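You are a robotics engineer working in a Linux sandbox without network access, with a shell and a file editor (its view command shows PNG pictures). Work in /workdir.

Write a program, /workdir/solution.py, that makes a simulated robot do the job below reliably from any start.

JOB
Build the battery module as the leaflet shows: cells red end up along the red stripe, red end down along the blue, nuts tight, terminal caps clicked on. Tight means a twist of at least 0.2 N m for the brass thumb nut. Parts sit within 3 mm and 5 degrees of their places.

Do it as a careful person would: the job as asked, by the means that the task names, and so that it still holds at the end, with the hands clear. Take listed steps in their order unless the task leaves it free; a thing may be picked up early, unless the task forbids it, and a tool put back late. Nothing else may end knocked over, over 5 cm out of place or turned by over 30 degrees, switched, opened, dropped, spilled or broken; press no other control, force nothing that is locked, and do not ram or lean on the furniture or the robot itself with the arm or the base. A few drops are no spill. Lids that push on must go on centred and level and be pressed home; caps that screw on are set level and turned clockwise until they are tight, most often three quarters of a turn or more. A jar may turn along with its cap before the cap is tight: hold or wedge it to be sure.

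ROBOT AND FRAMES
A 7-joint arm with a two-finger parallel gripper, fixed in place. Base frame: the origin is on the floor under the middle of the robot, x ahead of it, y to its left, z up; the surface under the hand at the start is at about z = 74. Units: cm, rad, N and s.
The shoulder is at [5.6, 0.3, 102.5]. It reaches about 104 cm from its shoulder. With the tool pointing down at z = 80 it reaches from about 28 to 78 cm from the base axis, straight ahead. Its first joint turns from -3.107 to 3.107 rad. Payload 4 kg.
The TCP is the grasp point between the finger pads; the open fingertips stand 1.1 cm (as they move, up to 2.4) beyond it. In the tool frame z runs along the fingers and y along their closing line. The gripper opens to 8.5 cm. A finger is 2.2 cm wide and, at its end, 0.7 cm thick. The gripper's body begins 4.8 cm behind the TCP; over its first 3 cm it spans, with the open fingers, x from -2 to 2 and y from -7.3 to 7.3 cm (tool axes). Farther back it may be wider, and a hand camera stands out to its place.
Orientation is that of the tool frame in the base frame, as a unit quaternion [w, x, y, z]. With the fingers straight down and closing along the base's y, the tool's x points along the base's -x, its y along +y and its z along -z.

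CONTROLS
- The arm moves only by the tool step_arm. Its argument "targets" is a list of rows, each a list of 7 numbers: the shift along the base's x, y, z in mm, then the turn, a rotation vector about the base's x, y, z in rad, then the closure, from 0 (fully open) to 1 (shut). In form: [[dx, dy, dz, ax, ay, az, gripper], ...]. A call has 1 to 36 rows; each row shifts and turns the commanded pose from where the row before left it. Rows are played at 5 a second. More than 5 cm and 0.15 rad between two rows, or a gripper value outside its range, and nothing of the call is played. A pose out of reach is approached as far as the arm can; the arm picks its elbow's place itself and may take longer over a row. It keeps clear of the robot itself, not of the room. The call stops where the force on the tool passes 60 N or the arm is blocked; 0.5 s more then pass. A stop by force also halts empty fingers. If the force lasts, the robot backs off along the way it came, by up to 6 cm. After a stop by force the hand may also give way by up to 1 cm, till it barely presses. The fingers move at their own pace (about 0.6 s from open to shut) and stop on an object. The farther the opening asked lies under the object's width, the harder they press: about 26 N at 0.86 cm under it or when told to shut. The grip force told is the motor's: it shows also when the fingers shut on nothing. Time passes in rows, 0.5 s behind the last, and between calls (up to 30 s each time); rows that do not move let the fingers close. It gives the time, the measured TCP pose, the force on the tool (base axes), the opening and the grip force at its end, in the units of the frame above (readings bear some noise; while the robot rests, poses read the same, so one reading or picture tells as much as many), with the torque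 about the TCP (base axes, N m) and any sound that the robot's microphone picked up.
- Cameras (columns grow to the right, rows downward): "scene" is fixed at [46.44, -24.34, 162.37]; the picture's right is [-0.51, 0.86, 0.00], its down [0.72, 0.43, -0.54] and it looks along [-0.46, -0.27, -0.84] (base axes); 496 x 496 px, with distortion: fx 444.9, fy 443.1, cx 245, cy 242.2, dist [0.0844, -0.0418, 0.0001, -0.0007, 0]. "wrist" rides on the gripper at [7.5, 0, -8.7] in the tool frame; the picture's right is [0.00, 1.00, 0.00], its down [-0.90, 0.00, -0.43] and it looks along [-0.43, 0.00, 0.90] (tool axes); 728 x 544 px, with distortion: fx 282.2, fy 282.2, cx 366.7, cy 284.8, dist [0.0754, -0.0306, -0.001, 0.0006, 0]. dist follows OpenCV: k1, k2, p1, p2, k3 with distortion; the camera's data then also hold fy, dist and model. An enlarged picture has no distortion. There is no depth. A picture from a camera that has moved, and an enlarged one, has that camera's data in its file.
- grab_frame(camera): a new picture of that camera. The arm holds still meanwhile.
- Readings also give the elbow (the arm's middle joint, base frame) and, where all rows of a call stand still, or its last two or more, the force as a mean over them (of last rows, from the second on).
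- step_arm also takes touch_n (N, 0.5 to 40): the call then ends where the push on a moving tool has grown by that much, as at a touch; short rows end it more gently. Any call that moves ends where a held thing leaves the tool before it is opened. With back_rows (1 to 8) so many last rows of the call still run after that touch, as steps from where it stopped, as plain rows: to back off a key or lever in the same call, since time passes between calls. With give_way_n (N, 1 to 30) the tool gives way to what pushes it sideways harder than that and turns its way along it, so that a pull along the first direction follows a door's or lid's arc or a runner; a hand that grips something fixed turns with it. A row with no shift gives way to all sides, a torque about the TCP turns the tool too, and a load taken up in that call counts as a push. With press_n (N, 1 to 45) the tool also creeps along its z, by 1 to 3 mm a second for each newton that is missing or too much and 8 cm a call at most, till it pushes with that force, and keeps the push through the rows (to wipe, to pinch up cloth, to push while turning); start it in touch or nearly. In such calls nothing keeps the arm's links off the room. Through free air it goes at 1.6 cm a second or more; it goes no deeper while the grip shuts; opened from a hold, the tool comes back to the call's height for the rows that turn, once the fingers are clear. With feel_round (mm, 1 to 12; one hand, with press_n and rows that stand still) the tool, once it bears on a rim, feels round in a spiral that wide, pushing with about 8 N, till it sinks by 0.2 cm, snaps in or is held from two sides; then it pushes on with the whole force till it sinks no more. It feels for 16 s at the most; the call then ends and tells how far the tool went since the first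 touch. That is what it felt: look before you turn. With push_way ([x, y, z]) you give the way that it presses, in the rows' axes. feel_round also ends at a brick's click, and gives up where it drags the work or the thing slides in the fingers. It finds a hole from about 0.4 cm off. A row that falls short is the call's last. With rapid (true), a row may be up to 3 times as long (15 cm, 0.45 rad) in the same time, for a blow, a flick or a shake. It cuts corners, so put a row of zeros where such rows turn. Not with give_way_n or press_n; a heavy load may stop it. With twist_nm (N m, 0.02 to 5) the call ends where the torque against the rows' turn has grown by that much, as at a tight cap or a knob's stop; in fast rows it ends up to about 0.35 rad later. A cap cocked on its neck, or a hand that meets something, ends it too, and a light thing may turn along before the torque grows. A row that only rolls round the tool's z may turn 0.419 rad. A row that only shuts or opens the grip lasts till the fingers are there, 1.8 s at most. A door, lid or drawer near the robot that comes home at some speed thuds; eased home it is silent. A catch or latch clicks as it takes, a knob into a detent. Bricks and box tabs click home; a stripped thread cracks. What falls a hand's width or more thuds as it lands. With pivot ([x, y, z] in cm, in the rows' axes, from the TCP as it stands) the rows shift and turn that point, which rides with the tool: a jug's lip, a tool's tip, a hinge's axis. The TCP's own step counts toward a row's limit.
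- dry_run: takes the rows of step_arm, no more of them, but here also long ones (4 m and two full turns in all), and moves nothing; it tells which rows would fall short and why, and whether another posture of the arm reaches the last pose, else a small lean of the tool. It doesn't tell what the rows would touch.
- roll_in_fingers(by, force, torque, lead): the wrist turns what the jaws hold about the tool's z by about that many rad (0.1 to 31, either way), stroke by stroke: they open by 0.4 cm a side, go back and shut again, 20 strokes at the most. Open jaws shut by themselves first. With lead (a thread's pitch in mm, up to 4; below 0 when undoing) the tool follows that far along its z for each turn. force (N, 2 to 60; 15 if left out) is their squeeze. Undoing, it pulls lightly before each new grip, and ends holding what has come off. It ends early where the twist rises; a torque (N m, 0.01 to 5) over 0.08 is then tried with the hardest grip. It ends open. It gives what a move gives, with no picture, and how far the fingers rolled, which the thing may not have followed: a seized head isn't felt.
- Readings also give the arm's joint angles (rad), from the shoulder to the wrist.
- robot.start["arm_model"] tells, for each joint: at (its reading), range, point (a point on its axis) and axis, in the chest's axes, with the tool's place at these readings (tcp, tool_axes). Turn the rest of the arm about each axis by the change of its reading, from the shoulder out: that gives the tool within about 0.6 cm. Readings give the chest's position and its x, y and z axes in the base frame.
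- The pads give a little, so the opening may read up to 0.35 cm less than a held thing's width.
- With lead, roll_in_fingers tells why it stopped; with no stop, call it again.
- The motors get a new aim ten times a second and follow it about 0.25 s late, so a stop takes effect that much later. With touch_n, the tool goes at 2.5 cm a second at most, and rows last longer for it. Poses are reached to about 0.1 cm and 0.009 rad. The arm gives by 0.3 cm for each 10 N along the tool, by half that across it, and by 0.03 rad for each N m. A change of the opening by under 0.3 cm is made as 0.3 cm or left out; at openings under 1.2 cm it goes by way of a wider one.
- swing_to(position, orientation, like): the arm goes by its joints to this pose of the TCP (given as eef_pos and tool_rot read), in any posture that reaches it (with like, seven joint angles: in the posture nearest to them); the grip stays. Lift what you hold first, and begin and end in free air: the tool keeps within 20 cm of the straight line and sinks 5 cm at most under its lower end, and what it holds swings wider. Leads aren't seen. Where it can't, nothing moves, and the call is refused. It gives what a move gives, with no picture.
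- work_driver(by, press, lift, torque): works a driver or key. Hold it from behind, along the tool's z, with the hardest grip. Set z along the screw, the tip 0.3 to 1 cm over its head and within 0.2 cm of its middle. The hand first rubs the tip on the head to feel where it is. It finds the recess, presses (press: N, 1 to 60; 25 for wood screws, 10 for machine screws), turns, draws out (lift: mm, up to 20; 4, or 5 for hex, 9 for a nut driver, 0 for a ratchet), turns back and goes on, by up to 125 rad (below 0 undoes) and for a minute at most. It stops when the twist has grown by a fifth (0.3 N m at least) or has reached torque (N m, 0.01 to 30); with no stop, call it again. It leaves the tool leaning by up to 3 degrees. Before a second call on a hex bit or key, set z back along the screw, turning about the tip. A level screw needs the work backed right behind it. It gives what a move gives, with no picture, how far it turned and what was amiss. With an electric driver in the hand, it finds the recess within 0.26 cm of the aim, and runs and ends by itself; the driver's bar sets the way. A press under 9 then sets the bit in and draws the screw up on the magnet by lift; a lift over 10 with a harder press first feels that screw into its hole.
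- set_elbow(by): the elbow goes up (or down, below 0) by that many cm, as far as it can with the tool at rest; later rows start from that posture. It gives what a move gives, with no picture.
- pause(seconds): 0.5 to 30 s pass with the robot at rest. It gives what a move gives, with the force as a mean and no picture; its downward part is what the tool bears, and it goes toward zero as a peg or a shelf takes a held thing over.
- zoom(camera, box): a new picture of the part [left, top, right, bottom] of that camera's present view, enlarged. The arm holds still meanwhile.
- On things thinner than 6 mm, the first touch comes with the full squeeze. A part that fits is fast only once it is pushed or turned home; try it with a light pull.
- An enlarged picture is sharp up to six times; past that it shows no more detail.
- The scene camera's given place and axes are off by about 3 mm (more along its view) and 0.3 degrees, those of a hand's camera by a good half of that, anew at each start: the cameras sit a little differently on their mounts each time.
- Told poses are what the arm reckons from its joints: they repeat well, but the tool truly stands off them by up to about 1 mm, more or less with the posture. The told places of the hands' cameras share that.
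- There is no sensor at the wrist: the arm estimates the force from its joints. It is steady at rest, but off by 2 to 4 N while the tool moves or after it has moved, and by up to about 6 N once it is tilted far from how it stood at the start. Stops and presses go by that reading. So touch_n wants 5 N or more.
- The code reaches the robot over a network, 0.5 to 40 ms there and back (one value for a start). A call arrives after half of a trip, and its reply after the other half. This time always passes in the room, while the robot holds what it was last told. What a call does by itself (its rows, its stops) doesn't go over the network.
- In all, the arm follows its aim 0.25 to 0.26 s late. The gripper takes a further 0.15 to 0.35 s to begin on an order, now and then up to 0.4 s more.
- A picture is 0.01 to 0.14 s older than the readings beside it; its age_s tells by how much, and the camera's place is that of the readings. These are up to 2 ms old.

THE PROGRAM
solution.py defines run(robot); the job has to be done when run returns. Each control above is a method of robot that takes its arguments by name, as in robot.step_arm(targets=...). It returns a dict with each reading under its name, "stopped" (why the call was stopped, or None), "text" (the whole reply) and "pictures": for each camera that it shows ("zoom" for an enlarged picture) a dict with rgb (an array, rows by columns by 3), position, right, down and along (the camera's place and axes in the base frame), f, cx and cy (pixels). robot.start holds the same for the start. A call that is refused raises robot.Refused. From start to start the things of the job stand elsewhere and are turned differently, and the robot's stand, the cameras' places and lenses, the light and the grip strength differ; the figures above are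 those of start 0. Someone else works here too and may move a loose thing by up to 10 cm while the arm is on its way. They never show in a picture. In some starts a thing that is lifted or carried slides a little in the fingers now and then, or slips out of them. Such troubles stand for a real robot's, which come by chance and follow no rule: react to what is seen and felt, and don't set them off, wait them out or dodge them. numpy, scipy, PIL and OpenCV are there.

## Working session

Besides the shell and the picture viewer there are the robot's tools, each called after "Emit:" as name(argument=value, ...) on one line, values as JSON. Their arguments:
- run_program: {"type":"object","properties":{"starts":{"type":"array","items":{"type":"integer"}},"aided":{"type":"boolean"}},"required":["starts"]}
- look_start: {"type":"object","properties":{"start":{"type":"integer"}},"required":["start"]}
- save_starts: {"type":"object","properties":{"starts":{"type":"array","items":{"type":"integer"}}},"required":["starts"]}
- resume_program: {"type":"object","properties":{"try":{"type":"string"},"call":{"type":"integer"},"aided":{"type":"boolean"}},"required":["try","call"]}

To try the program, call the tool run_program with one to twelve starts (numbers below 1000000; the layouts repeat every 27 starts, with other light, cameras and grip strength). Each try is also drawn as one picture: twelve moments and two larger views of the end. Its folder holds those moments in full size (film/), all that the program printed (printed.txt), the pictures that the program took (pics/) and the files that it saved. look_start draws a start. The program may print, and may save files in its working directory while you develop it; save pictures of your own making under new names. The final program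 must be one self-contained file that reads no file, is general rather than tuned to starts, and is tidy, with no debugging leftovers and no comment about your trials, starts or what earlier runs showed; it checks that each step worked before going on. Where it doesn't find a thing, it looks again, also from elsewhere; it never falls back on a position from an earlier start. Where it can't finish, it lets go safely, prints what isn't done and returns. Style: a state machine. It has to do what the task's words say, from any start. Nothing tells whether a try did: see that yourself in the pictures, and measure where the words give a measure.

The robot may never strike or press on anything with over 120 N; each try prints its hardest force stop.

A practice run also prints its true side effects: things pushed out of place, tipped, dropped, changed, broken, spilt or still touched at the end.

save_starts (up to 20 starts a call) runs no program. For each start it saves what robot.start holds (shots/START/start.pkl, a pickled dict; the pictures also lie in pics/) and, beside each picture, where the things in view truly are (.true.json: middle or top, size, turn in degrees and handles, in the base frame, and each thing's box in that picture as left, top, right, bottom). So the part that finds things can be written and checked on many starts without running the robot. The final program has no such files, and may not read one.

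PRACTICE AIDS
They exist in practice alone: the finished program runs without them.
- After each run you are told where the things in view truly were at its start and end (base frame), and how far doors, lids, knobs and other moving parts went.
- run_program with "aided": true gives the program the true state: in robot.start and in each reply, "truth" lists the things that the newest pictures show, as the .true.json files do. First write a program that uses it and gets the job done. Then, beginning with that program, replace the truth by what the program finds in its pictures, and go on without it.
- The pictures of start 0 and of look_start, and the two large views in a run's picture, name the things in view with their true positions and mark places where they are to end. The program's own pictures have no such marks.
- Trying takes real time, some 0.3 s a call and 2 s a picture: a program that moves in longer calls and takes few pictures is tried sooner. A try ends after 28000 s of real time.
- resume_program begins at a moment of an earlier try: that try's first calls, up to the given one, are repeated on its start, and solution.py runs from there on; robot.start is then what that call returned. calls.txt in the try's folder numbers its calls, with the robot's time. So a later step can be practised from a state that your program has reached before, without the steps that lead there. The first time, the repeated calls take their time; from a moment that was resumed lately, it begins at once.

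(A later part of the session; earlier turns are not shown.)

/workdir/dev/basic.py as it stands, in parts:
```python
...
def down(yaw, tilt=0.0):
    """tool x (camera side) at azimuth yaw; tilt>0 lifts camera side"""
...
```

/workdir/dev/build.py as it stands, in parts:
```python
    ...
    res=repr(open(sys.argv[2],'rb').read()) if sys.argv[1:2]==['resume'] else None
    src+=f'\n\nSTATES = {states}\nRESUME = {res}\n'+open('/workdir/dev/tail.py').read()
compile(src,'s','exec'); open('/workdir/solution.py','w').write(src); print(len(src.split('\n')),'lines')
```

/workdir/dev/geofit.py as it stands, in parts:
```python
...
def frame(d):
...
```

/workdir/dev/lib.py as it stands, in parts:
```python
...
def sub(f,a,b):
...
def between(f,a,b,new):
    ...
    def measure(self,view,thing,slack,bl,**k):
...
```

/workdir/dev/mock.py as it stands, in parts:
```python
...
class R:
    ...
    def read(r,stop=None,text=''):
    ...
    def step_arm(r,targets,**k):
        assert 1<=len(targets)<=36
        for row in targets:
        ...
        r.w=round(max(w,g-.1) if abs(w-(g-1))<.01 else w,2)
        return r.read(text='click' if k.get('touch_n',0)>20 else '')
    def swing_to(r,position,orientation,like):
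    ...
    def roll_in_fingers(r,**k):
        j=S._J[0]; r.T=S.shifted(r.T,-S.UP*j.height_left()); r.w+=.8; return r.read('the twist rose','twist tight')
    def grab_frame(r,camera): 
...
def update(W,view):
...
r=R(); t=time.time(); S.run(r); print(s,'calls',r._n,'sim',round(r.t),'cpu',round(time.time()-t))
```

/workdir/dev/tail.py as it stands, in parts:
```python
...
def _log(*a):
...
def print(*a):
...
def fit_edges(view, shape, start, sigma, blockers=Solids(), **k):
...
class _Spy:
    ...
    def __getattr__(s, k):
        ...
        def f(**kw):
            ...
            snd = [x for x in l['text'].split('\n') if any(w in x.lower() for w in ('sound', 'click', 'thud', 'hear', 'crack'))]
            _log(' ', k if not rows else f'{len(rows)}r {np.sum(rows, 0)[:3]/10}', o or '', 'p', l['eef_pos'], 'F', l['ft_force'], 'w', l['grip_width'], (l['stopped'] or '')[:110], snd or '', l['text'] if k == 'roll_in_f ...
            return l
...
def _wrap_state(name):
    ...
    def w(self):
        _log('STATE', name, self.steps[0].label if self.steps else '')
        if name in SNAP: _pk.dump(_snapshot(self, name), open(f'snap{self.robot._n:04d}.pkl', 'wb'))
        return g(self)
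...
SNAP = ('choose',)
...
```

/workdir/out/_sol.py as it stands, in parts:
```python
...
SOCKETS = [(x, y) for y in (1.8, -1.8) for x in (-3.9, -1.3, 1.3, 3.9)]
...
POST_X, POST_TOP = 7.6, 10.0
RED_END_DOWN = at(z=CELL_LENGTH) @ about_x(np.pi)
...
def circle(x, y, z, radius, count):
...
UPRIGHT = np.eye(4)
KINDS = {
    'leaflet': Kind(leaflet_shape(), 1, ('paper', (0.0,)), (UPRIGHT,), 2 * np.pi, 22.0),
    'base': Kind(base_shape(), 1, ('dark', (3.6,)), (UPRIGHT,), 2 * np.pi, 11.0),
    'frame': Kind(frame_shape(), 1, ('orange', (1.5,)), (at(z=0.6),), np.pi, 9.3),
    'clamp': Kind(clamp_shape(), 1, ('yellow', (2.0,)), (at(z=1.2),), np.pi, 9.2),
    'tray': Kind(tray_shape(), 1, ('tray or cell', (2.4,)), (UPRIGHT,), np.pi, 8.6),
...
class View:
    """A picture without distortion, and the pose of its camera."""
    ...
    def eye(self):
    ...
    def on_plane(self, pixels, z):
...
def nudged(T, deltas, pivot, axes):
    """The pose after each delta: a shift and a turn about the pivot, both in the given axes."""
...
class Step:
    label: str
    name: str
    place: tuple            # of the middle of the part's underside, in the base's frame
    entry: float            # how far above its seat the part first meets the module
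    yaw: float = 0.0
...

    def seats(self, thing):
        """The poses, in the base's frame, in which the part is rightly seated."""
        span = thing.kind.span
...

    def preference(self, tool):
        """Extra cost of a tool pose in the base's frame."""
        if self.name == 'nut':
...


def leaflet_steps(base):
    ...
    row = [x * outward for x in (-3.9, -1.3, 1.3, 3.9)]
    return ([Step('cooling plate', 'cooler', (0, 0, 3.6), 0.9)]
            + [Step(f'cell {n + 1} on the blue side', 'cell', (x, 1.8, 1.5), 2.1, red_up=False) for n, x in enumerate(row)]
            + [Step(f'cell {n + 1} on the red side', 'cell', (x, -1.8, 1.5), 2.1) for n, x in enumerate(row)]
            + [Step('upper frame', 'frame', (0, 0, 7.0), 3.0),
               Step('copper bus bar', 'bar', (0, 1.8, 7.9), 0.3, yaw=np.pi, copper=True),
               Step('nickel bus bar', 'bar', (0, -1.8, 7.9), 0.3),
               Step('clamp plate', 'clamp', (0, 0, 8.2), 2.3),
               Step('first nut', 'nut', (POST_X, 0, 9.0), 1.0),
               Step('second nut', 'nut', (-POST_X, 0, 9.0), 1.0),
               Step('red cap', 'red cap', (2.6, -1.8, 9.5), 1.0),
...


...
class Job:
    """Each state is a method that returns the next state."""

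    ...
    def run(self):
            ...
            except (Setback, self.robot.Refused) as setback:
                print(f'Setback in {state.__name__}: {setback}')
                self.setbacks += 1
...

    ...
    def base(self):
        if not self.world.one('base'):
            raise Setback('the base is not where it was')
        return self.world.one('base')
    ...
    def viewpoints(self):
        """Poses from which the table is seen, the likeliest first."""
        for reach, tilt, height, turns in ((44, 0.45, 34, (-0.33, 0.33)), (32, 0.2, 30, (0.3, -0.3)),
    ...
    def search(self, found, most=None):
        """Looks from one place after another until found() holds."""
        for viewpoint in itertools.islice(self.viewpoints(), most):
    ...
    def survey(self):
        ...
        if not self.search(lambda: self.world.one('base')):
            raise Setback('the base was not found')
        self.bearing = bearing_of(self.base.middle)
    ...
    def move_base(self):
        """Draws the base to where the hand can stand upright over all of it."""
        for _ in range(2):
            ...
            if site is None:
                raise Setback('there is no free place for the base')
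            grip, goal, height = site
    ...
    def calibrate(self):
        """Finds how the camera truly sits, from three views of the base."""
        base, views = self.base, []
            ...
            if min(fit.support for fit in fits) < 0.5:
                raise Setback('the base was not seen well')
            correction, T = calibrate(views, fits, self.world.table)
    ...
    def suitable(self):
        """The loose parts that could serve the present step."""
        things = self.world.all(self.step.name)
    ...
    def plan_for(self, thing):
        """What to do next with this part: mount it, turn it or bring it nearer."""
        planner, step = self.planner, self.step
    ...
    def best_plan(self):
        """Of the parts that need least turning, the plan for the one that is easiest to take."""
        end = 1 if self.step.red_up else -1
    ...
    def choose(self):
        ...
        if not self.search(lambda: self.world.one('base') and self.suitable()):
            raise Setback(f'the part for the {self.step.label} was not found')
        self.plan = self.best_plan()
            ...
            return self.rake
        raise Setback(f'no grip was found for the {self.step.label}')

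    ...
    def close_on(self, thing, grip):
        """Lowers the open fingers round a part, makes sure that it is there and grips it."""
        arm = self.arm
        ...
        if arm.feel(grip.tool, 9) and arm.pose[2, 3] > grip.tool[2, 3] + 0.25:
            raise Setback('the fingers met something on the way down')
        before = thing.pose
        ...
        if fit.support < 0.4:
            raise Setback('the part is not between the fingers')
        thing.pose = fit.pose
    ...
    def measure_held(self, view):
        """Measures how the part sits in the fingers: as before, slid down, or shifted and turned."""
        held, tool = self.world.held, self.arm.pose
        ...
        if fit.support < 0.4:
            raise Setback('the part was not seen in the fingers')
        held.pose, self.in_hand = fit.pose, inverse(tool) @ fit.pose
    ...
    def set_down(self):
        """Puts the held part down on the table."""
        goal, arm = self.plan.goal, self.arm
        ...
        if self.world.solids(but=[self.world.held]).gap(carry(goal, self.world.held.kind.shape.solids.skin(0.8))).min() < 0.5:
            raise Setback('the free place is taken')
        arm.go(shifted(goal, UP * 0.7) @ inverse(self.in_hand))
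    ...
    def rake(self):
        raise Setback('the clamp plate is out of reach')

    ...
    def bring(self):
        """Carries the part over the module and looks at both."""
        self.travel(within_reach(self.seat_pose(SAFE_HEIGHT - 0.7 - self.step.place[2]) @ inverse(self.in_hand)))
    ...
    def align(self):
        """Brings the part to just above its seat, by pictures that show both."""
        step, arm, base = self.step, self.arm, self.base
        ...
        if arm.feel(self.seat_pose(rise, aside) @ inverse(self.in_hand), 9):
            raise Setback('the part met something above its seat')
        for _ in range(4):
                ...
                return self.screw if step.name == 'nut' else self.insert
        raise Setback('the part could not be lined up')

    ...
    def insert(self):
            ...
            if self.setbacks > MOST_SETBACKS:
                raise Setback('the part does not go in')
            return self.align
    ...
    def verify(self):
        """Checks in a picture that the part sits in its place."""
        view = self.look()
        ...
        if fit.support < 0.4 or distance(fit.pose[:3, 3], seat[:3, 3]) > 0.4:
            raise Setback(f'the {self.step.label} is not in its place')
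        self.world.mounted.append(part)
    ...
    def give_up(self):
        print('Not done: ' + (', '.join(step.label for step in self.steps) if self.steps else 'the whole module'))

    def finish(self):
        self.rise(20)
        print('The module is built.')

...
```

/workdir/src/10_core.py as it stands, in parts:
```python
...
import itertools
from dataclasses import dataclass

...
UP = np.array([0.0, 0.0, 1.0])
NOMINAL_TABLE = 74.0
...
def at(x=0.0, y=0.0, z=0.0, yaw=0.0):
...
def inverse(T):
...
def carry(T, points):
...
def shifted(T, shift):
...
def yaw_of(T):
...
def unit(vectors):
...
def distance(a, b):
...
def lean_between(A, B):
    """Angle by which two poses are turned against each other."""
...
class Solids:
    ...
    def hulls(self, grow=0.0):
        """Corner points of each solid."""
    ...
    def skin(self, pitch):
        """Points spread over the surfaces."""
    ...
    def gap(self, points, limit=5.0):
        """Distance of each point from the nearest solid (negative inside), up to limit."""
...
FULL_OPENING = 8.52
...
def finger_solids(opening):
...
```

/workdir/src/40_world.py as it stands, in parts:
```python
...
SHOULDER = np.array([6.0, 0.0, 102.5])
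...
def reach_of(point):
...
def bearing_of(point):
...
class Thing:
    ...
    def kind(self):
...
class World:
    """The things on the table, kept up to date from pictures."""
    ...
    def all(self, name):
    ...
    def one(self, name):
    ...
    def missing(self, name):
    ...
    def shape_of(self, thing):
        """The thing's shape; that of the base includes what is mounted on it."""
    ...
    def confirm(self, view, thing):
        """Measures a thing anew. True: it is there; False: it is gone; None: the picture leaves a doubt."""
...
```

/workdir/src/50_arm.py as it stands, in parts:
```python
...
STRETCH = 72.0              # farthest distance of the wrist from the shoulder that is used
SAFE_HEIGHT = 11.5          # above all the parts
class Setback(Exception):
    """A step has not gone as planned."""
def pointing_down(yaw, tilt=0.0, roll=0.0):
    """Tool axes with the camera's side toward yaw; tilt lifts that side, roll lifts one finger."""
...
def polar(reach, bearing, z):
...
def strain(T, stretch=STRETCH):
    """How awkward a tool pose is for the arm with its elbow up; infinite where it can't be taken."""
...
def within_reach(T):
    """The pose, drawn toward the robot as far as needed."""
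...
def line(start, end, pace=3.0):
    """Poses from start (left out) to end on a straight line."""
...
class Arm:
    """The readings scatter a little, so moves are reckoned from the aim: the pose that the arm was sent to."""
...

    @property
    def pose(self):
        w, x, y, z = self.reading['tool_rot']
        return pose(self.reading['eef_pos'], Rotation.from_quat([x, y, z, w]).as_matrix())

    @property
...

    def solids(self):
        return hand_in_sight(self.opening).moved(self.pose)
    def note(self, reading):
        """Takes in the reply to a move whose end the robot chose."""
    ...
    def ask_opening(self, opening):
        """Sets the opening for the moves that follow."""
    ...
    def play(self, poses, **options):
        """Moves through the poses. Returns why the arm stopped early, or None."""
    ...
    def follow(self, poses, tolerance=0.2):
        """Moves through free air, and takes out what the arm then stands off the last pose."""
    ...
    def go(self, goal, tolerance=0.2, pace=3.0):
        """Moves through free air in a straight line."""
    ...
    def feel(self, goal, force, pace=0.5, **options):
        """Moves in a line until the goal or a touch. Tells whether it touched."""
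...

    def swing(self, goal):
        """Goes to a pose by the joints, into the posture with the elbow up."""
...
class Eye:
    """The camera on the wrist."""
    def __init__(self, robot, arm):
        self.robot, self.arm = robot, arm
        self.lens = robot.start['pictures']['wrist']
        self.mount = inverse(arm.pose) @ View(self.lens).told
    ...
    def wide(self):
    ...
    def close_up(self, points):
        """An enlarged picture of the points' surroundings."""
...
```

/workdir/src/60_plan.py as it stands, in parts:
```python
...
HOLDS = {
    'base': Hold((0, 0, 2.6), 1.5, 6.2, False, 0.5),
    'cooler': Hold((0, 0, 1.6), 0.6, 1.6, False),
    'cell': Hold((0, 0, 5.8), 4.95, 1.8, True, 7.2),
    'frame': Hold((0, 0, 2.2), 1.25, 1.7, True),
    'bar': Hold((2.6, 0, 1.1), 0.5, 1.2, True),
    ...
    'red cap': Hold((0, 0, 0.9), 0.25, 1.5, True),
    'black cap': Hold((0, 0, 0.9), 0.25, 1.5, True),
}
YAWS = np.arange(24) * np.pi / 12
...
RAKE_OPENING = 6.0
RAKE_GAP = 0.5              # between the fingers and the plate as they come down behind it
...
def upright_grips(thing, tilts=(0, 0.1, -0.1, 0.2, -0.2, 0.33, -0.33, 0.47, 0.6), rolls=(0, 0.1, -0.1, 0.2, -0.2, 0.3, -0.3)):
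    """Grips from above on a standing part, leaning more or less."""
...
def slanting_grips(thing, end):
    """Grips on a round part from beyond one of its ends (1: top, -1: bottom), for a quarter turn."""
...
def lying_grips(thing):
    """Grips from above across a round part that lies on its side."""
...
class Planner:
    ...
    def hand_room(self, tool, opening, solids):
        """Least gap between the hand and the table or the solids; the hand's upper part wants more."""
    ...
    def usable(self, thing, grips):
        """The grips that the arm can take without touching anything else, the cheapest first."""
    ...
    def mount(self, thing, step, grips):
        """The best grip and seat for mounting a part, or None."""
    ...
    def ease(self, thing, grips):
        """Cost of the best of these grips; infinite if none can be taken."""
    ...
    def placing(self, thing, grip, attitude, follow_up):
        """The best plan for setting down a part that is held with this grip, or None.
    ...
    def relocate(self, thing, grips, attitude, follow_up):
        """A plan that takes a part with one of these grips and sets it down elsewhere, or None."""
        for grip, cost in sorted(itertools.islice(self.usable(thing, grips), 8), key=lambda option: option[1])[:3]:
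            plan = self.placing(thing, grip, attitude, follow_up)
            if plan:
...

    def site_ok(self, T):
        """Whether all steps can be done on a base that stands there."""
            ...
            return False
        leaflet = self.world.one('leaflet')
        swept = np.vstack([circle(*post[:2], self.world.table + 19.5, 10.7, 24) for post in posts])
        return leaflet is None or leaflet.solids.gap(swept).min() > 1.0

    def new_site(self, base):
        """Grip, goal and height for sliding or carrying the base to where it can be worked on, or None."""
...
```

```bash
cd /workdir; cat > src/70_job.py <<'E'


# ---------------------------------------------------------------- the leaflet's steps

@dataclass(frozen=True)
class Step:
    label: str
    name: str
    place: tuple            # of the middle of the part's underside, in the base's frame
    entry: float            # how far above its seat the part first meets the module
    yaw: float = 0.0
    red_up: bool = True
    copper: bool = False
    tightens: bool = False  # the nut is on its post already

    def seats(self, thing):
        """The poses, in the base's frame, in which the part is rightly seated."""
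        span = thing.kind.span
        yaws = YAWS if not span else [self.yaw] if self.name == 'bar' else [0, np.pi]
        return [at(*self.place, yaw) @ (UPRIGHT if self.red_up else RED_END_DOWN) for yaw in yaws]

    def preference(self, tool):
        """Extra cost of a tool pose in the base's frame."""
        if self.name == 'nut':
            return np.inf if tool[2, 2] > -0.9995 else 0.5 * (1 - tool[0, 0] * np.sign(self.place[0]))
        if self.name in ('frame', 'bar'):
            return 0.6 * abs(tool[0, 0])
        return 3.0 * abs(tool[0, 1]) if self.name == 'cell' else 0.0


def leaflet_steps(base):
    """The steps in the leaflet's order.

    Both nuts are run down before either is tightened: a lone tight nut would tip the clamp plate.
    """
    outward = np.sign(base[:2, 0] @ (base[:2, 3] - SHOULDER[:2])) or 1
    row = list(enumerate((x * outward for x in (-3.9, -1.3, 1.3, 3.9)), 1))
    return [Step('cooling plate', 'cooler', (0, 0, 3.6), 0.9),
            *(Step(f'cell {n} on the blue side', 'cell', (x, 1.8, 1.5), 2.1, red_up=False) for n, x in row),
            *(Step(f'cell {n} on the red side', 'cell', (x, -1.8, 1.5), 2.1) for n, x in row),
            Step('upper frame', 'frame', (0, 0, 7.0), 3.0),
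            Step('copper bus bar', 'bar', (0, 1.8, 8.0), 0.2, yaw=np.pi, copper=True),
            Step('nickel bus bar', 'bar', (0, -1.8, 8.0), 0.2),
            Step('clamp plate', 'clamp', (0, 0, 8.3), 2.3),
            Step('first nut', 'nut', (POST_X, 0, 9.1), 0.9),
            Step('second nut', 'nut', (-POST_X, 0, 9.1), 0.9),
            Step('tightening of the second nut', 'nut', (-POST_X, 0, 9.05), 0.9, tightens=True),
            Step('tightening of the first nut', 'nut', (POST_X, 0, 9.05), 0.9, tightens=True),
            Step('red cap', 'red cap', (2.6, -1.8, 9.55), 1.0),
            Step('black cap', 'black cap', (-2.6, 1.8, 9.55), 1.0)]


# ---------------------------------------------------------------- the state machine

COPPER_WARMTH = 0.35
NUT_TWIST = 0.32            # N m
RUN_DOWN = 27.0             # turn that takes a nut from the start of its thread to just above the plate
PATIENCE = 160              # states that one step may take; a setback counts as ten


class Job:
    """Each state is a method that returns the next state."""

    def __init__(self, robot):
        self.robot = robot
        self.arm = Arm(robot)
        self.eye = Eye(robot, self.arm)
        self.world = World()
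        self.planner = Planner(self.world, self.arm)
        scene = View(robot.start['pictures']['scene'])
        self.bearing = bearing_of(scene.on_plane(scene.centre[None], NOMINAL_TABLE)[0])
        self.reset()

    def reset(self):
        self.steps = None
        self.plan = None
        self.in_hand = None         # pose of the held part in the tool's frame
        self.site = None            # pose of the module as seen from where the hand is
        self.misses = 0             # tries at seating the held part
        self.patience = PATIENCE

    def run(self):
        state = self.survey
        while state:
            self.patience -= 1
            try:
                state = state() if self.patience > 0 else self.give_up()
            except (Setback, self.robot.Refused) as setback:
                print(f'Setback in {state.__name__}: {setback}')
                self.patience -= 10
                state = self.recover

    @property
    def step(self):
        return self.steps[0]

    @property
    def base(self):
        if not self.world.one('base'):
            raise Setback('the base is not where it was')
        return self.world.one('base')

    # ---- moving and looking

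    def carry_along(self):
        if self.world.held:
            self.world.held.pose = self.arm.pose @ self.in_hand

    def load(self):
        """Points on the held part, in the tool's frame."""
        held = self.world.held
        return carry(self.in_hand, held.kind.shape.solids.skin(0.6)) if held else np.zeros((0, 3))

    def travel(self, goal):
        opening = max(self.arm.opening, FULL_OPENING * (1 - self.arm.closure))
        self.arm.follow(self.planner.way(self.arm.aim, goal, opening, self.load()))
        self.carry_along()

    def rise(self, height=SAFE_HEIGHT):
        """Goes straight up until the fingers and their load are at this height above the table."""
        arm = self.arm
        lowest = carry(arm.aim, np.vstack([*finger_solids(arm.opening).hulls(), self.load()]))[:, 2].min()
        if lowest < self.world.table + height:
            top = shifted(arm.aim, UP * (self.world.table + height - lowest))
            arm.follow([within_reach(T) for T in line(arm.aim, top)])
        self.carry_along()

    def withdraw(self, height=SAFE_HEIGHT):
        """Takes the empty hand up, opens it and looks down."""
        self.rise(height)
        self.arm.grip(FULL_OPENING)
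        return self.look()

    def look(self):
        view = self.eye.wide()
        self.world.update(view)
        return view

    def look_from_above(self, tool):
        """Takes a picture from above a tool pose, unless the hand is there already. Tells whether it did."""
        world = self.world
        above = within_reach(shifted(tool, UP * max(5.0, world.table + 10.8 - tool[2, 3])))
        while self.planner.hand_room(above, FULL_OPENING, world.solids()) < 0.7 and above[2, 3] < world.table + 25:
            above = within_reach(shifted(above, UP))
        if distance(above[:3, 3], self.arm.pose[:3, 3]) < 2.5 and lean_between(above, self.arm.pose) < 0.4:
            return False
        self.arm.ask_opening(FULL_OPENING)
        self.travel(above)
        self.look()
        return True

    def viewpoints(self):
        """Poses from which the table is seen, the likeliest first."""
        for reach, tilt, height, turns in ((44, 0.45, 34, (-0.33, 0.33)), (32, 0.2, 30, (0.3, -0.3)),
                                           (58, 0.4, 28, (-0.4, 0, 0.4)), (44, 0.4, 34, (1.0, -1.0, -1.7, 1.7))):
            for bearing in np.clip(self.bearing + np.array(turns), -3.0, 3.0):
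                yield pose(polar(reach, bearing, self.world.table + height), pointing_down(bearing, tilt))

    def search(self, found, most=None):
        """Looks from one place after another until found() holds."""
        for viewpoint in itertools.islice(self.viewpoints(), most):
            if found():
                break
            self.arm.ask_opening(FULL_OPENING)
            self.travel(viewpoint)
            self.look()
        return found()

    def locate_module(self, view):
        """Measures the module from where the hand is: the arm's reckoning is a little off in each posture."""
        fit = fit_edges(view, self.world.shape_of(self.base), self.base.pose,
                        np.array([0.08, 0.08, 0.04, 0.001, 0.001, 0.005]), self.world.solids(but=[self.base]))
        self.site = fit.pose if fit.support > 0.45 else self.base.pose

    # ---- getting ready

    def survey(self):
        self.arm.grip(FULL_OPENING)
        self.arm.swing(next(self.viewpoints()))
        self.search(lambda: not any(self.world.missing(name) for name in KINDS), most=4)
        if not self.search(lambda: self.world.one('base')):
            raise Setback('the base was not found')
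        self.bearing = bearing_of(self.base.middle)
        return self.choose

    def move_base(self):
        """Draws the base to where the hand can stand upright over all of it."""
        base, arm = self.base, self.arm
        site = self.planner.new_site(base)
        if site is None:
            raise Setback('there is no free place for the base')
        grip, goal, height = site
        if self.look_from_above(grip.tool):
            return self.choose
        self.close_on(base, grip)
        try:
            arm.play([shifted(T, UP * height) @ inverse(grip.in_hand) for T in [base.pose] + line(base.pose, goal, 0.8)])
            if height:
                arm.feel(shifted(arm.aim, -UP * (height + 0.1)), 10)
            reached = arm.pose @ grip.in_hand
            base.pose, base.sharpness = at(*reached[:2, 3], self.world.table, yaw_of(reached)), 0.0
        finally:
            arm.grip(grip.opening)
        self.withdraw()
        return self.choose

    def calibrate(self):
        """Finds how the camera truly sits, from three views of the base."""
        base, views = self.base, []
        for turned in (-1.3, 0.0, 1.3):
            yaw = bearing_of(base.middle) + turned
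            self.travel(within_reach(pose(base.pose[:3, 3] + UP * 15.5, pointing_down(yaw))))
            if not self.world.confirm(self.eye.wide(), base):
                raise Setback('the base is not where it was')
            views.append(self.eye.close_up(np.vstack(base.solids.hulls())))
        for _ in range(2):
            fits = [fit_edges(view, base.kind.shape, base.pose, np.array([0.25, 0.25, 0.15, 0.004, 0.004, 0.02]),
                              self.world.solids(but=[base])) for view in views]
            if min(fit.support for fit in fits) < 0.5:
                raise Setback('the base was not seen well')
            correction, T = calibrate(views, fits, self.world.table)
            base.pose = at(*T[:2, 3], self.world.table, yaw_of(T))
        self.eye.correction = correction
        for thing in self.world.things:
            thing.sharpness = 0.0
        self.steps = leaflet_steps(base.pose)
        return self.choose

    # ---- choosing a part and a grip

    def suitable(self):
        """The loose parts that could serve the present step."""
        things = self.world.all(self.step.name)
        return [thing for thing in things if thing.warmth > COPPER_WARMTH] if self.step.copper else things

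    def plan_for(self, thing):
        """What to do next with this part: mount it, turn it or bring it nearer."""
        planner, step = self.planner, self.step
        end = 1 if step.red_up else -1

        def mounting():
            plan = planner.mount(thing, step, upright_grips(thing))
            return plan.cost if plan else np.inf

        def standing_up():
            return planner.ease(thing, slanting_grips(thing, end))

        def taking():
            return planner.ease(thing, upright_grips(thing, tilts=(0,)))

        attitude = round(thing.pose[2, 2])
        if attitude == end:
            return (planner.mount(thing, step, upright_grips(thing))
                    or planner.relocate(thing, upright_grips(thing), end, mounting))
        if attitude == -end:
            return (planner.relocate(thing, slanting_grips(thing, -end), 0, standing_up)
                    or planner.relocate(thing, upright_grips(thing), -end, taking))
        return (planner.relocate(thing, slanting_grips(thing, end), end, taking)
                or planner.relocate(thing, lying_grips(thing), 0, standing_up))

    def best_plan(self):
        """Of the parts that need least turning, the plan for the one that is easiest to take."""
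        end = 1 if self.step.red_up else -1
        for attitude in (end, 0, -end):
            things = [thing for thing in self.suitable() if round(thing.pose[2, 2]) == attitude]
            things.sort(key=lambda thing: -self.world.solids(but=[thing]).gap(thing.middle + UP, 8.0))
            plans = list(itertools.islice(filter(None, map(self.plan_for, things)), 3 if attitude == end else 1))
            if plans:
                return min(plans, key=lambda plan: plan.cost)
        return None

    def choose(self):
        if self.steps == []:
            return self.finish
        if not self.search(lambda: self.world.one('base')):
            raise Setback('the base was not found')
        if not self.planner.site_ok(self.base.pose, 0.4 if self.steps else 0.0):
            return self.move_base
        if self.steps is None:
            return self.calibrate
        if self.step.tightens:
            return self.tighten
        if not self.search(self.suitable):
            raise Setback(f'the part for the {self.step.label} was not found')
        self.plan = self.best_plan()
        if self.plan:
            return self.take
        if self.step.name == 'clamp':
            return self.rake
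        raise Setback(f'no grip was found for the {self.step.label}')

    # ---- taking a part

    def reach_down(self, tool, opening, clear=4.5):
        """Lowers the open fingers to a pose, the last stretch by touch."""
        arm = self.arm
        arm.ask_opening(opening)
        height = arm.aim[2, 3] - tool[2, 3]
        above = within_reach(shifted(tool, UP * height))
        arm.follow([above] * 2 + line(above, shifted(tool, UP * min(clear, height))))
        if arm.feel(tool, 9) and arm.pose[2, 3] > tool[2, 3] + 0.25:
            raise Setback('the fingers met something on the way down')

    def close_on(self, thing, grip):
        """Lowers the open fingers round a part, makes sure that it is there and grips it."""
        arm = self.arm
        self.reach_down(grip.tool, grip.opening, grip.lift + 1.0)
        before = thing.pose
        fit = self.world.measure(self.eye.wide(), thing, 0.25, self.world.solids(but=[thing]), either_way=False)
        if fit.support < 0.4:
            raise Setback('the part is not between the fingers')
        thing.pose = fit.pose
        centred = shifted(grip.tool, (carry(thing.pose, grip.centre) - carry(before, grip.centre)) * (1, 1, 0))
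        if distance(arm.pose[:3, 3], centred[:3, 3]) > (0.05 if thing.name == 'nut' else 0.1):
            arm.go(centred, 0.05)
        arm.grip(grip.width - 1.0)
        if not grip.width - 0.45 < arm.opening < grip.width + 0.2:
            opening = arm.opening
            arm.grip(grip.opening)
            raise Setback(f'the fingers closed to {opening} cm, not on the part')

    def take(self):
        if self.look_from_above(self.plan.grip.tool):
            thing = min(self.suitable(), key=lambda thing: distance(thing.middle, self.plan.thing.middle), default=None)
            if thing is None or distance(thing.middle, self.plan.thing.middle) > 3:
                return self.choose
            self.plan = self.plan_for(thing)
            return self.take if self.plan else self.choose
        thing, grip = self.plan.thing, self.plan.grip
        self.close_on(thing, grip)
        off_centre = carry(inverse(self.arm.pose) @ thing.pose, grip.centre) - carry(grip.in_hand, grip.centre)
        self.in_hand, self.misses = shifted(grip.in_hand, off_centre * (1, 0, 1)), 0
        self.world.things.remove(thing)
        self.world.held = thing
        self.arm.go(shifted(self.arm.aim, UP * grip.lift), pace=1.5)
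        return self.bring if self.plan.mounts else self.set_down

    def measure_held(self, view):
        """Measures how the part sits in the fingers: as before, slid down, or shifted and turned."""
        held, tool = self.world.held, self.arm.pose
        self.carry_along()
        ahead = unit(np.cross(tool[:3, 1], -UP))
        axes = np.column_stack([ahead, tool[:3, 1], np.cross(ahead, tool[:3, 1])])
        pivot = carry(held.pose, self.plan.grip.centre)
        spin = float(HOLDS[held.name].is_round and held.kind.span > 0)
        lean = 0.02 if held.kind.radius > 2 or held.name == 'cell' else 0.002

        def fitted(pitch, *sigma):
            start = nudged(held.pose, (0, 0, 0, 0, pitch, 0), pivot, axes)[0]
            return fit_edges(view, held.kind.shape, start, np.array(sigma), pivot=pivot, axes=axes)

        fit = fitted(0, 0.012, 0.04, 0.3, lean / 2, lean, 0.004 + 0.03 * spin)
        for pitch in (0, 0.3, -0.3, 0.6, -0.6, 0.9, -0.9):
            loose = fitted(pitch, 0.3, 0.05, 0.4, 2 * lean, 0.12, 0.004 + 0.1 * spin)
            fit = loose if loose.support > fit.support + (0.08 if lean > 0.01 else 0.15) else fit
            if fit.support > 0.55:
                break
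        if fit.support < 0.4:
            raise Setback('the part was not seen in the fingers')
        held.pose, self.in_hand = fit.pose, inverse(tool) @ fit.pose

    def let_go(self, play):
        self.arm.grip(self.plan.grip.width + play)
        held, self.world.held = self.world.held, None
        return held

    def set_down(self):
        """Puts the held part down on the table."""
        goal, arm, held = self.plan.goal, self.arm, self.world.held
        self.travel(within_reach(shifted(goal, UP * 3.0) @ inverse(self.in_hand)))
        view = self.eye.wide()
        self.measure_held(view)
        self.world.update(view)
        if self.world.solids(but=[held]).gap(carry(goal, held.kind.shape.solids.skin(0.8))).min() < 0.5:
            raise Setback('the free place is taken')
        if not np.isfinite(strain(goal @ inverse(self.in_hand), STRETCH + 0.5)):
            raise Setback('the part has turned in the fingers')
        arm.go(shifted(goal, UP * 0.7) @ inverse(self.in_hand))
        arm.feel(shifted(goal, -UP * 0.2) @ inverse(self.in_hand), 6, pace=0.2)
        self.let_go(1.0)
        held.pose, held.sharpness = goal, 0.0
        self.world.things.append(held)
        self.withdraw(8.5)
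        return self.choose

    def rake(self):
        """Draws the clamp plate along its rest until it is within reach."""
        plate, arm = self.world.one('clamp'), self.arm
        raking = self.planner.raking(plate)
        if raking is None:
            raise Setback('the clamp plate is out of reach')
        hook, end = raking
        if self.look_from_above(hook):
            return self.choose
        self.reach_down(hook, RAKE_OPENING)
        arm.feel(end, 15)
        way = (arm.pose[:3, 3] - hook[:3, 3]) * (1, 1, 0)
        plate.pose, plate.sharpness = shifted(plate.pose, way - RAKE_GAP * unit(way)), 0.0
        arm.go(shifted(arm.aim, -RAKE_GAP * unit(way)))
        self.withdraw(8.5)
        return self.choose

    # ---- mounting it

    def over_seat(self, rise=0.0, aside=0.0):
        """The tool pose that holds the part so far above and beside its seat."""
        return self.site @ at(y=aside, z=rise) @ self.plan.goal @ inverse(self.in_hand)

    def height_left(self):
        return self.arm.pose[2, 3] - self.over_seat()[2, 3]

    def check_grip(self):
        """Makes sure that the part can still be seated as it sits in the fingers."""
        tool, held = self.over_seat(), self.world.held
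        room = self.planner.hand_room(tool, self.plan.grip.width + 0.5, self.world.solids(but=[held]))
        askew = held.name == 'nut' and (np.hypot(*self.in_hand[:2, 3]) > 0.16 or tool[2, 2] > -0.9994)
        if askew or room < -0.05 or not np.isfinite(strain(tool, STRETCH + 0.7)):
            raise Setback('the part has shifted in the fingers')

    def bring(self):
        """Carries the part over the module and looks at both."""
        self.site = self.base.pose
        self.travel(within_reach(self.over_seat(max(SAFE_HEIGHT - 0.7 - self.step.place[2], self.step.entry + 1.2))))
        view = self.eye.wide()
        self.measure_held(view)
        self.world.update(view)
        moved = distance(self.site[:3, 3], self.base.pose[:3, 3]) > 1.0
        self.site = self.base.pose
        self.check_grip()
        return self.bring if moved else self.align

    def align(self):
        """Brings the part to just above its seat, by pictures that show both."""
        step, arm, held = self.step, self.arm, self.world.held
        rise = step.entry + 0.55
        aside = 0.2 * np.sign(step.place[1]) if step.name == 'cell' else 0.0
        arm.go(within_reach(self.over_seat(max(rise, self.height_left()), aside)), 0.07)
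        if arm.feel(self.over_seat(rise, aside), 9):
            raise Setback('the part met something above its seat')
        for _ in range(4):
            self.carry_along()
            target = carry(self.site, circle(*step.place[:2], step.place[2] + step.entry, 3.0, 8))
            view = self.eye.close_up(np.vstack(held.solids.hulls(0.6) + [target]))
            self.measure_held(view)
            self.locate_module(view)
            self.check_grip()
            corners = carry(self.in_hand, np.vstack(held.kind.shape.solids.hulls()))
            miss = carry(self.over_seat(rise, aside), corners) - carry(arm.pose, corners)
            if np.linalg.norm(miss[:, :2], axis=1).max() < 0.15:
                arm.go(self.over_seat(rise), 0.04)
                return self.screw if step.name == 'nut' else self.insert
            arm.go(self.over_seat(rise, aside), 0.05)
        raise Setback('the part could not be lined up')

    def insert(self):
        """Lowers the part into its seat. A cap is pressed until it snaps on."""
        arm, is_cap = self.arm, 'cap' in self.step.name
        force = 26 + 4 * self.misses if is_cap else 10 + 3 * self.misses
        arm.feel(self.over_seat(-0.03 * force), force, pace=0.2)
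        if self.height_left() < 0.25 and (not is_cap or arm.snapped):
            return self.release
        self.misses += 1
        arm.go(self.over_seat(self.step.entry + 0.55))
        if self.misses > 2:
            raise Setback('the part does not go in')
        return self.align

    def screw(self):
        """Sets the nut on its post and runs it down to just above the clamp plate."""
        arm, turned = self.arm, 0.0
        arm.feel(self.over_seat(0.35), 6, pace=0.1)
        if self.height_left() > 0.75:
            raise Setback('the nut does not go onto its post')
        self.world.held, nut = None, self.world.held
        while turned < RUN_DOWN - 1:
            turned += arm.roll(RUN_DOWN - turned)
            if arm.reading['stopped']:
                break
        self.world.held = nut
        return self.release

    def release(self):
        part = self.let_go(1.2 if self.step.name == 'nut' else 0.55)
        part.pose = self.plan.goal
        self.world.mounted.append(part)
        return self.verify

    def mounted_part(self):
        """The part that sits at the present step's place."""
        return min((part for part in self.world.mounted if part.name == self.step.name),
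                   key=lambda part: distance(part.pose[:2, 3], self.step.place[:2]))

    def tighten(self):
        """Turns a nut that is on its post until it is tight."""
        arm = self.arm

        def tool(site):
            tools = [grip.tool for grip in upright_grips(Thing('nut', site @ self.mounted_part().pose), tilts=(0,))]
            return min(tools, key=lambda T: strain(T) + self.step.preference(inverse(site) @ T))

        self.look_from_above(tool(self.base.pose))
        self.reach_down(shifted(tool(self.base.pose), UP * 1.8), 3.8)
        self.locate_module(self.eye.wide())
        self.reach_down(tool(self.site), 3.8)
        for _ in range(3):
            arm.roll(15, torque=NUT_TWIST)
            if arm.reading['stopped']:
                break
        if 'torque asked' not in arm.text:
            raise Setback('the nut did not come tight')
        return self.verify

    def verify(self):
        """Checks in a picture that the part sits in its place."""
        part = self.mounted_part()
        view = self.withdraw(SAFE_HEIGHT + 1.5)
        self.world.mounted.remove(part)
        self.locate_module(view)
        seat = self.site @ part.pose
        fit = fit_edges(view, part.kind.shape, seat, np.array([0.03, 0.03, 0.25, 0.01, 0.01, 0.005]), self.world.solids())
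        if fit.support < 0.4 or abs(fit.pose[2, 3] - seat[2, 3]) > 0.35:
            raise Setback(f'the {self.step.label} is not in its place')
        self.world.mounted.append(part)
        self.steps.pop(0)
        self.patience = PATIENCE
        return self.choose

    # ---- troubles and the end

    def holds_part(self):
        if self.world.held and self.arm.opening < self.plan.grip.width - 0.5:
            self.world.held = None
        return self.world.held is not None

    def recover(self):
        """Gets the hand clear and looks anew. A part that is still held is set aside, to be taken afresh."""
        if not self.holds_part():
            self.withdraw()
            return self.choose if self.world.things else self.survey
        self.rise()
        held = self.world.held
        grip = replace(self.plan.grip, in_hand=self.in_hand)
        attitude = round(held.pose[2, 2]) if held.name == 'cell' else 1
        plan = self.planner.placing(held, grip, attitude, lambda: 0.0)
        if plan is None:
            raise Setback('there is no place to set the part aside')
        self.plan = plan
        return self.set_down

    def give_up(self):
        """Lets go safely and tells what is left."""
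        try:
            if self.holds_part():
                self.recover()()
            self.rise(20)
        except (Setback, self.robot.Refused):
            self.arm.feel(shifted(self.arm.aim, -UP * 15), 6)
            self.arm.grip(self.arm.opening + 1.0)
            self.arm.play([shifted(self.arm.aim, UP * 12)])
        print('Not done: ' + (', '.join(step.label for step in self.steps) if self.steps else 'the whole module'))

    def finish(self):
        self.rise(20)
        print('The module is built.')


def run(robot):
    Job(robot).run()
E
python - <<'E'
import sys; sys.path.insert(0,'dev')
from lib import *
sub('10_core.py','from dataclasses import dataclass','import re\nfrom dataclasses import dataclass, replace')
sub('50_arm.py','''    def swing(self, goal):''','''    def roll(self, angle, **options):
        """Turns a nut down its thread, stroke by stroke. Returns how far the fingers rolled."""
        self.note(self.robot.roll_in_fingers(by=float(angle), force=15, lead=1.0, **options))
        self.ask_opening(self.opening)
        return float(re.search(r'fingers rolled: (\\S+)', self.text).group(1))

    def swing(self, goal):''')
sub('50_arm.py','''    def solids(self):''','''    @property
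    def snapped(self):
        return re.search(r'heard:.*(snap|click)', self.text) is not None

    def solids(self):''')
between('60_plan.py','    def site_ok','        leaflet = self.world','''    def site_ok(self, T, slack=0.0):
        """Whether all steps can be done on a base that stands there."""
        posts = carry(T, [(POST_X, 0, 0), (-POST_X, 0, 0)])
        sockets = carry(T, [(x, y, 0) for x, y in SOCKETS])
        if max(map(reach_of, posts)) > 69.6 + slack or max(map(reach_of, sockets)) > 68.4 + slack:
            return False
        if reach_of(T[:3, 3]) < 40 - slack:
            return False
''')
sub('60_plan.py',"leaflet.solids.gap(swept).min() > 1.0","leaflet.solids.gap(swept).min() > 1.0 - 6 * slack")
sub('60_plan.py',"""        for grip, cost in sorted(itertools.islice(self.usable(thing, grips), 8), key=lambda option: option[1])[:3]:
""","""        options = [(grip, cost + 0.1 * lean_between(grip.tool, self.arm.pose))
                   for grip, cost in itertools.islice(self.usable(thing, grips), 8)]
        for grip, cost in sorted(options, key=lambda option: option[1])[:3]:
""")
sub('dev/mock.py',"""j=S._J[0]; r.T=S.shifted(r.T,-S.UP*j.height_left()); r.w+=.8; return r.read('the twist rose','twist tight')""","""r.w=3.8; return r.read('the twist rose' if 'torque' in k else None,'fingers rolled: 14.0\\n torque asked')""")
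sub('dev/mock.py',"text='click'","text='heard: snap'")
sub('dev/tail.py',"""        if name in SNAP:""","""        if name in ('release', 'screw'): _log('   left %.2f' % self.height_left(), 'in hand', self.in_hand[:3, 3], self.in_hand[:3, 2])
        if name in SNAP and self.steps:""")
sub('dev/tail.py',"""l['text'] if k == 'roll_in_fingers' or 'feel_round' in kw else '')""","""{x: y for x, y in l.items() if 'roll' in x or 'strokes' in x} or '', l['text'][-300:] if 'feel_round' in kw else '')""")
E
for s in 9 0 10 2; do timeout 500 python dev/mock.py $s | tail -4; done
```

```text
[517] Setback in choose: the part for the cell 4 on the red side was not found
[542] Setback in choose: the part for the cell 4 on the red side was not found
[542] Not done: cell 4 on the red side, upper frame, copper bus bar, nickel bus bar, clamp plate, first nut, second nut, tightening of the second nut, tight
9 calls 542 sim 807 cpu 15
[399] The module is built.
0 calls 399 sim 494 cpu 27
[293] Setback in rake: the clamp plate is out of reach
[295] Setback in rake: the clamp plate is out of reach
[296] Not done: clamp plate, first nut, second nut, tightening of the second nut, tightening of the first nut, red cap, black cap
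10 calls 296 sim 351 cpu 19
[294] Setback in rake: the clamp plate is out of reach
[296] Setback in rake: the clamp plate is out of reach
[297] Not done: clamp plate, first nut, second nut, tightening of the second nut, tightening of the first nut, red cap, black cap
2 calls 297 sim 347 cpu 23
```

```bash
cd /workdir && wc -l src/* && ls dev runs | head -60
```

```text
  233 src/10_core.py
  306 src/20_shapes.py
  314 src/30_vision.py
  244 src/40_world.py
  203 src/50_arm.py
  311 src/60_plan.py
  568 src/70_job.py
 2179 total
dev:
basic.py
build.py
geofit.py
lib.py
ll.sh
mock.py
replay.py
t_cal.py
t_col.py
t_plan.py
t_survey.py
t_wb.py
tail.py

runs:
002_start0
004_start12
005_start12
006_start12
007_start12
007_start39
008_start0
008_start10
008_start2
008_start3
008_start7
008_start9
009_start0
009_start7
009_start9
010_start0
010_start7
010_start9
011_start3
011_start7
011_start9
```

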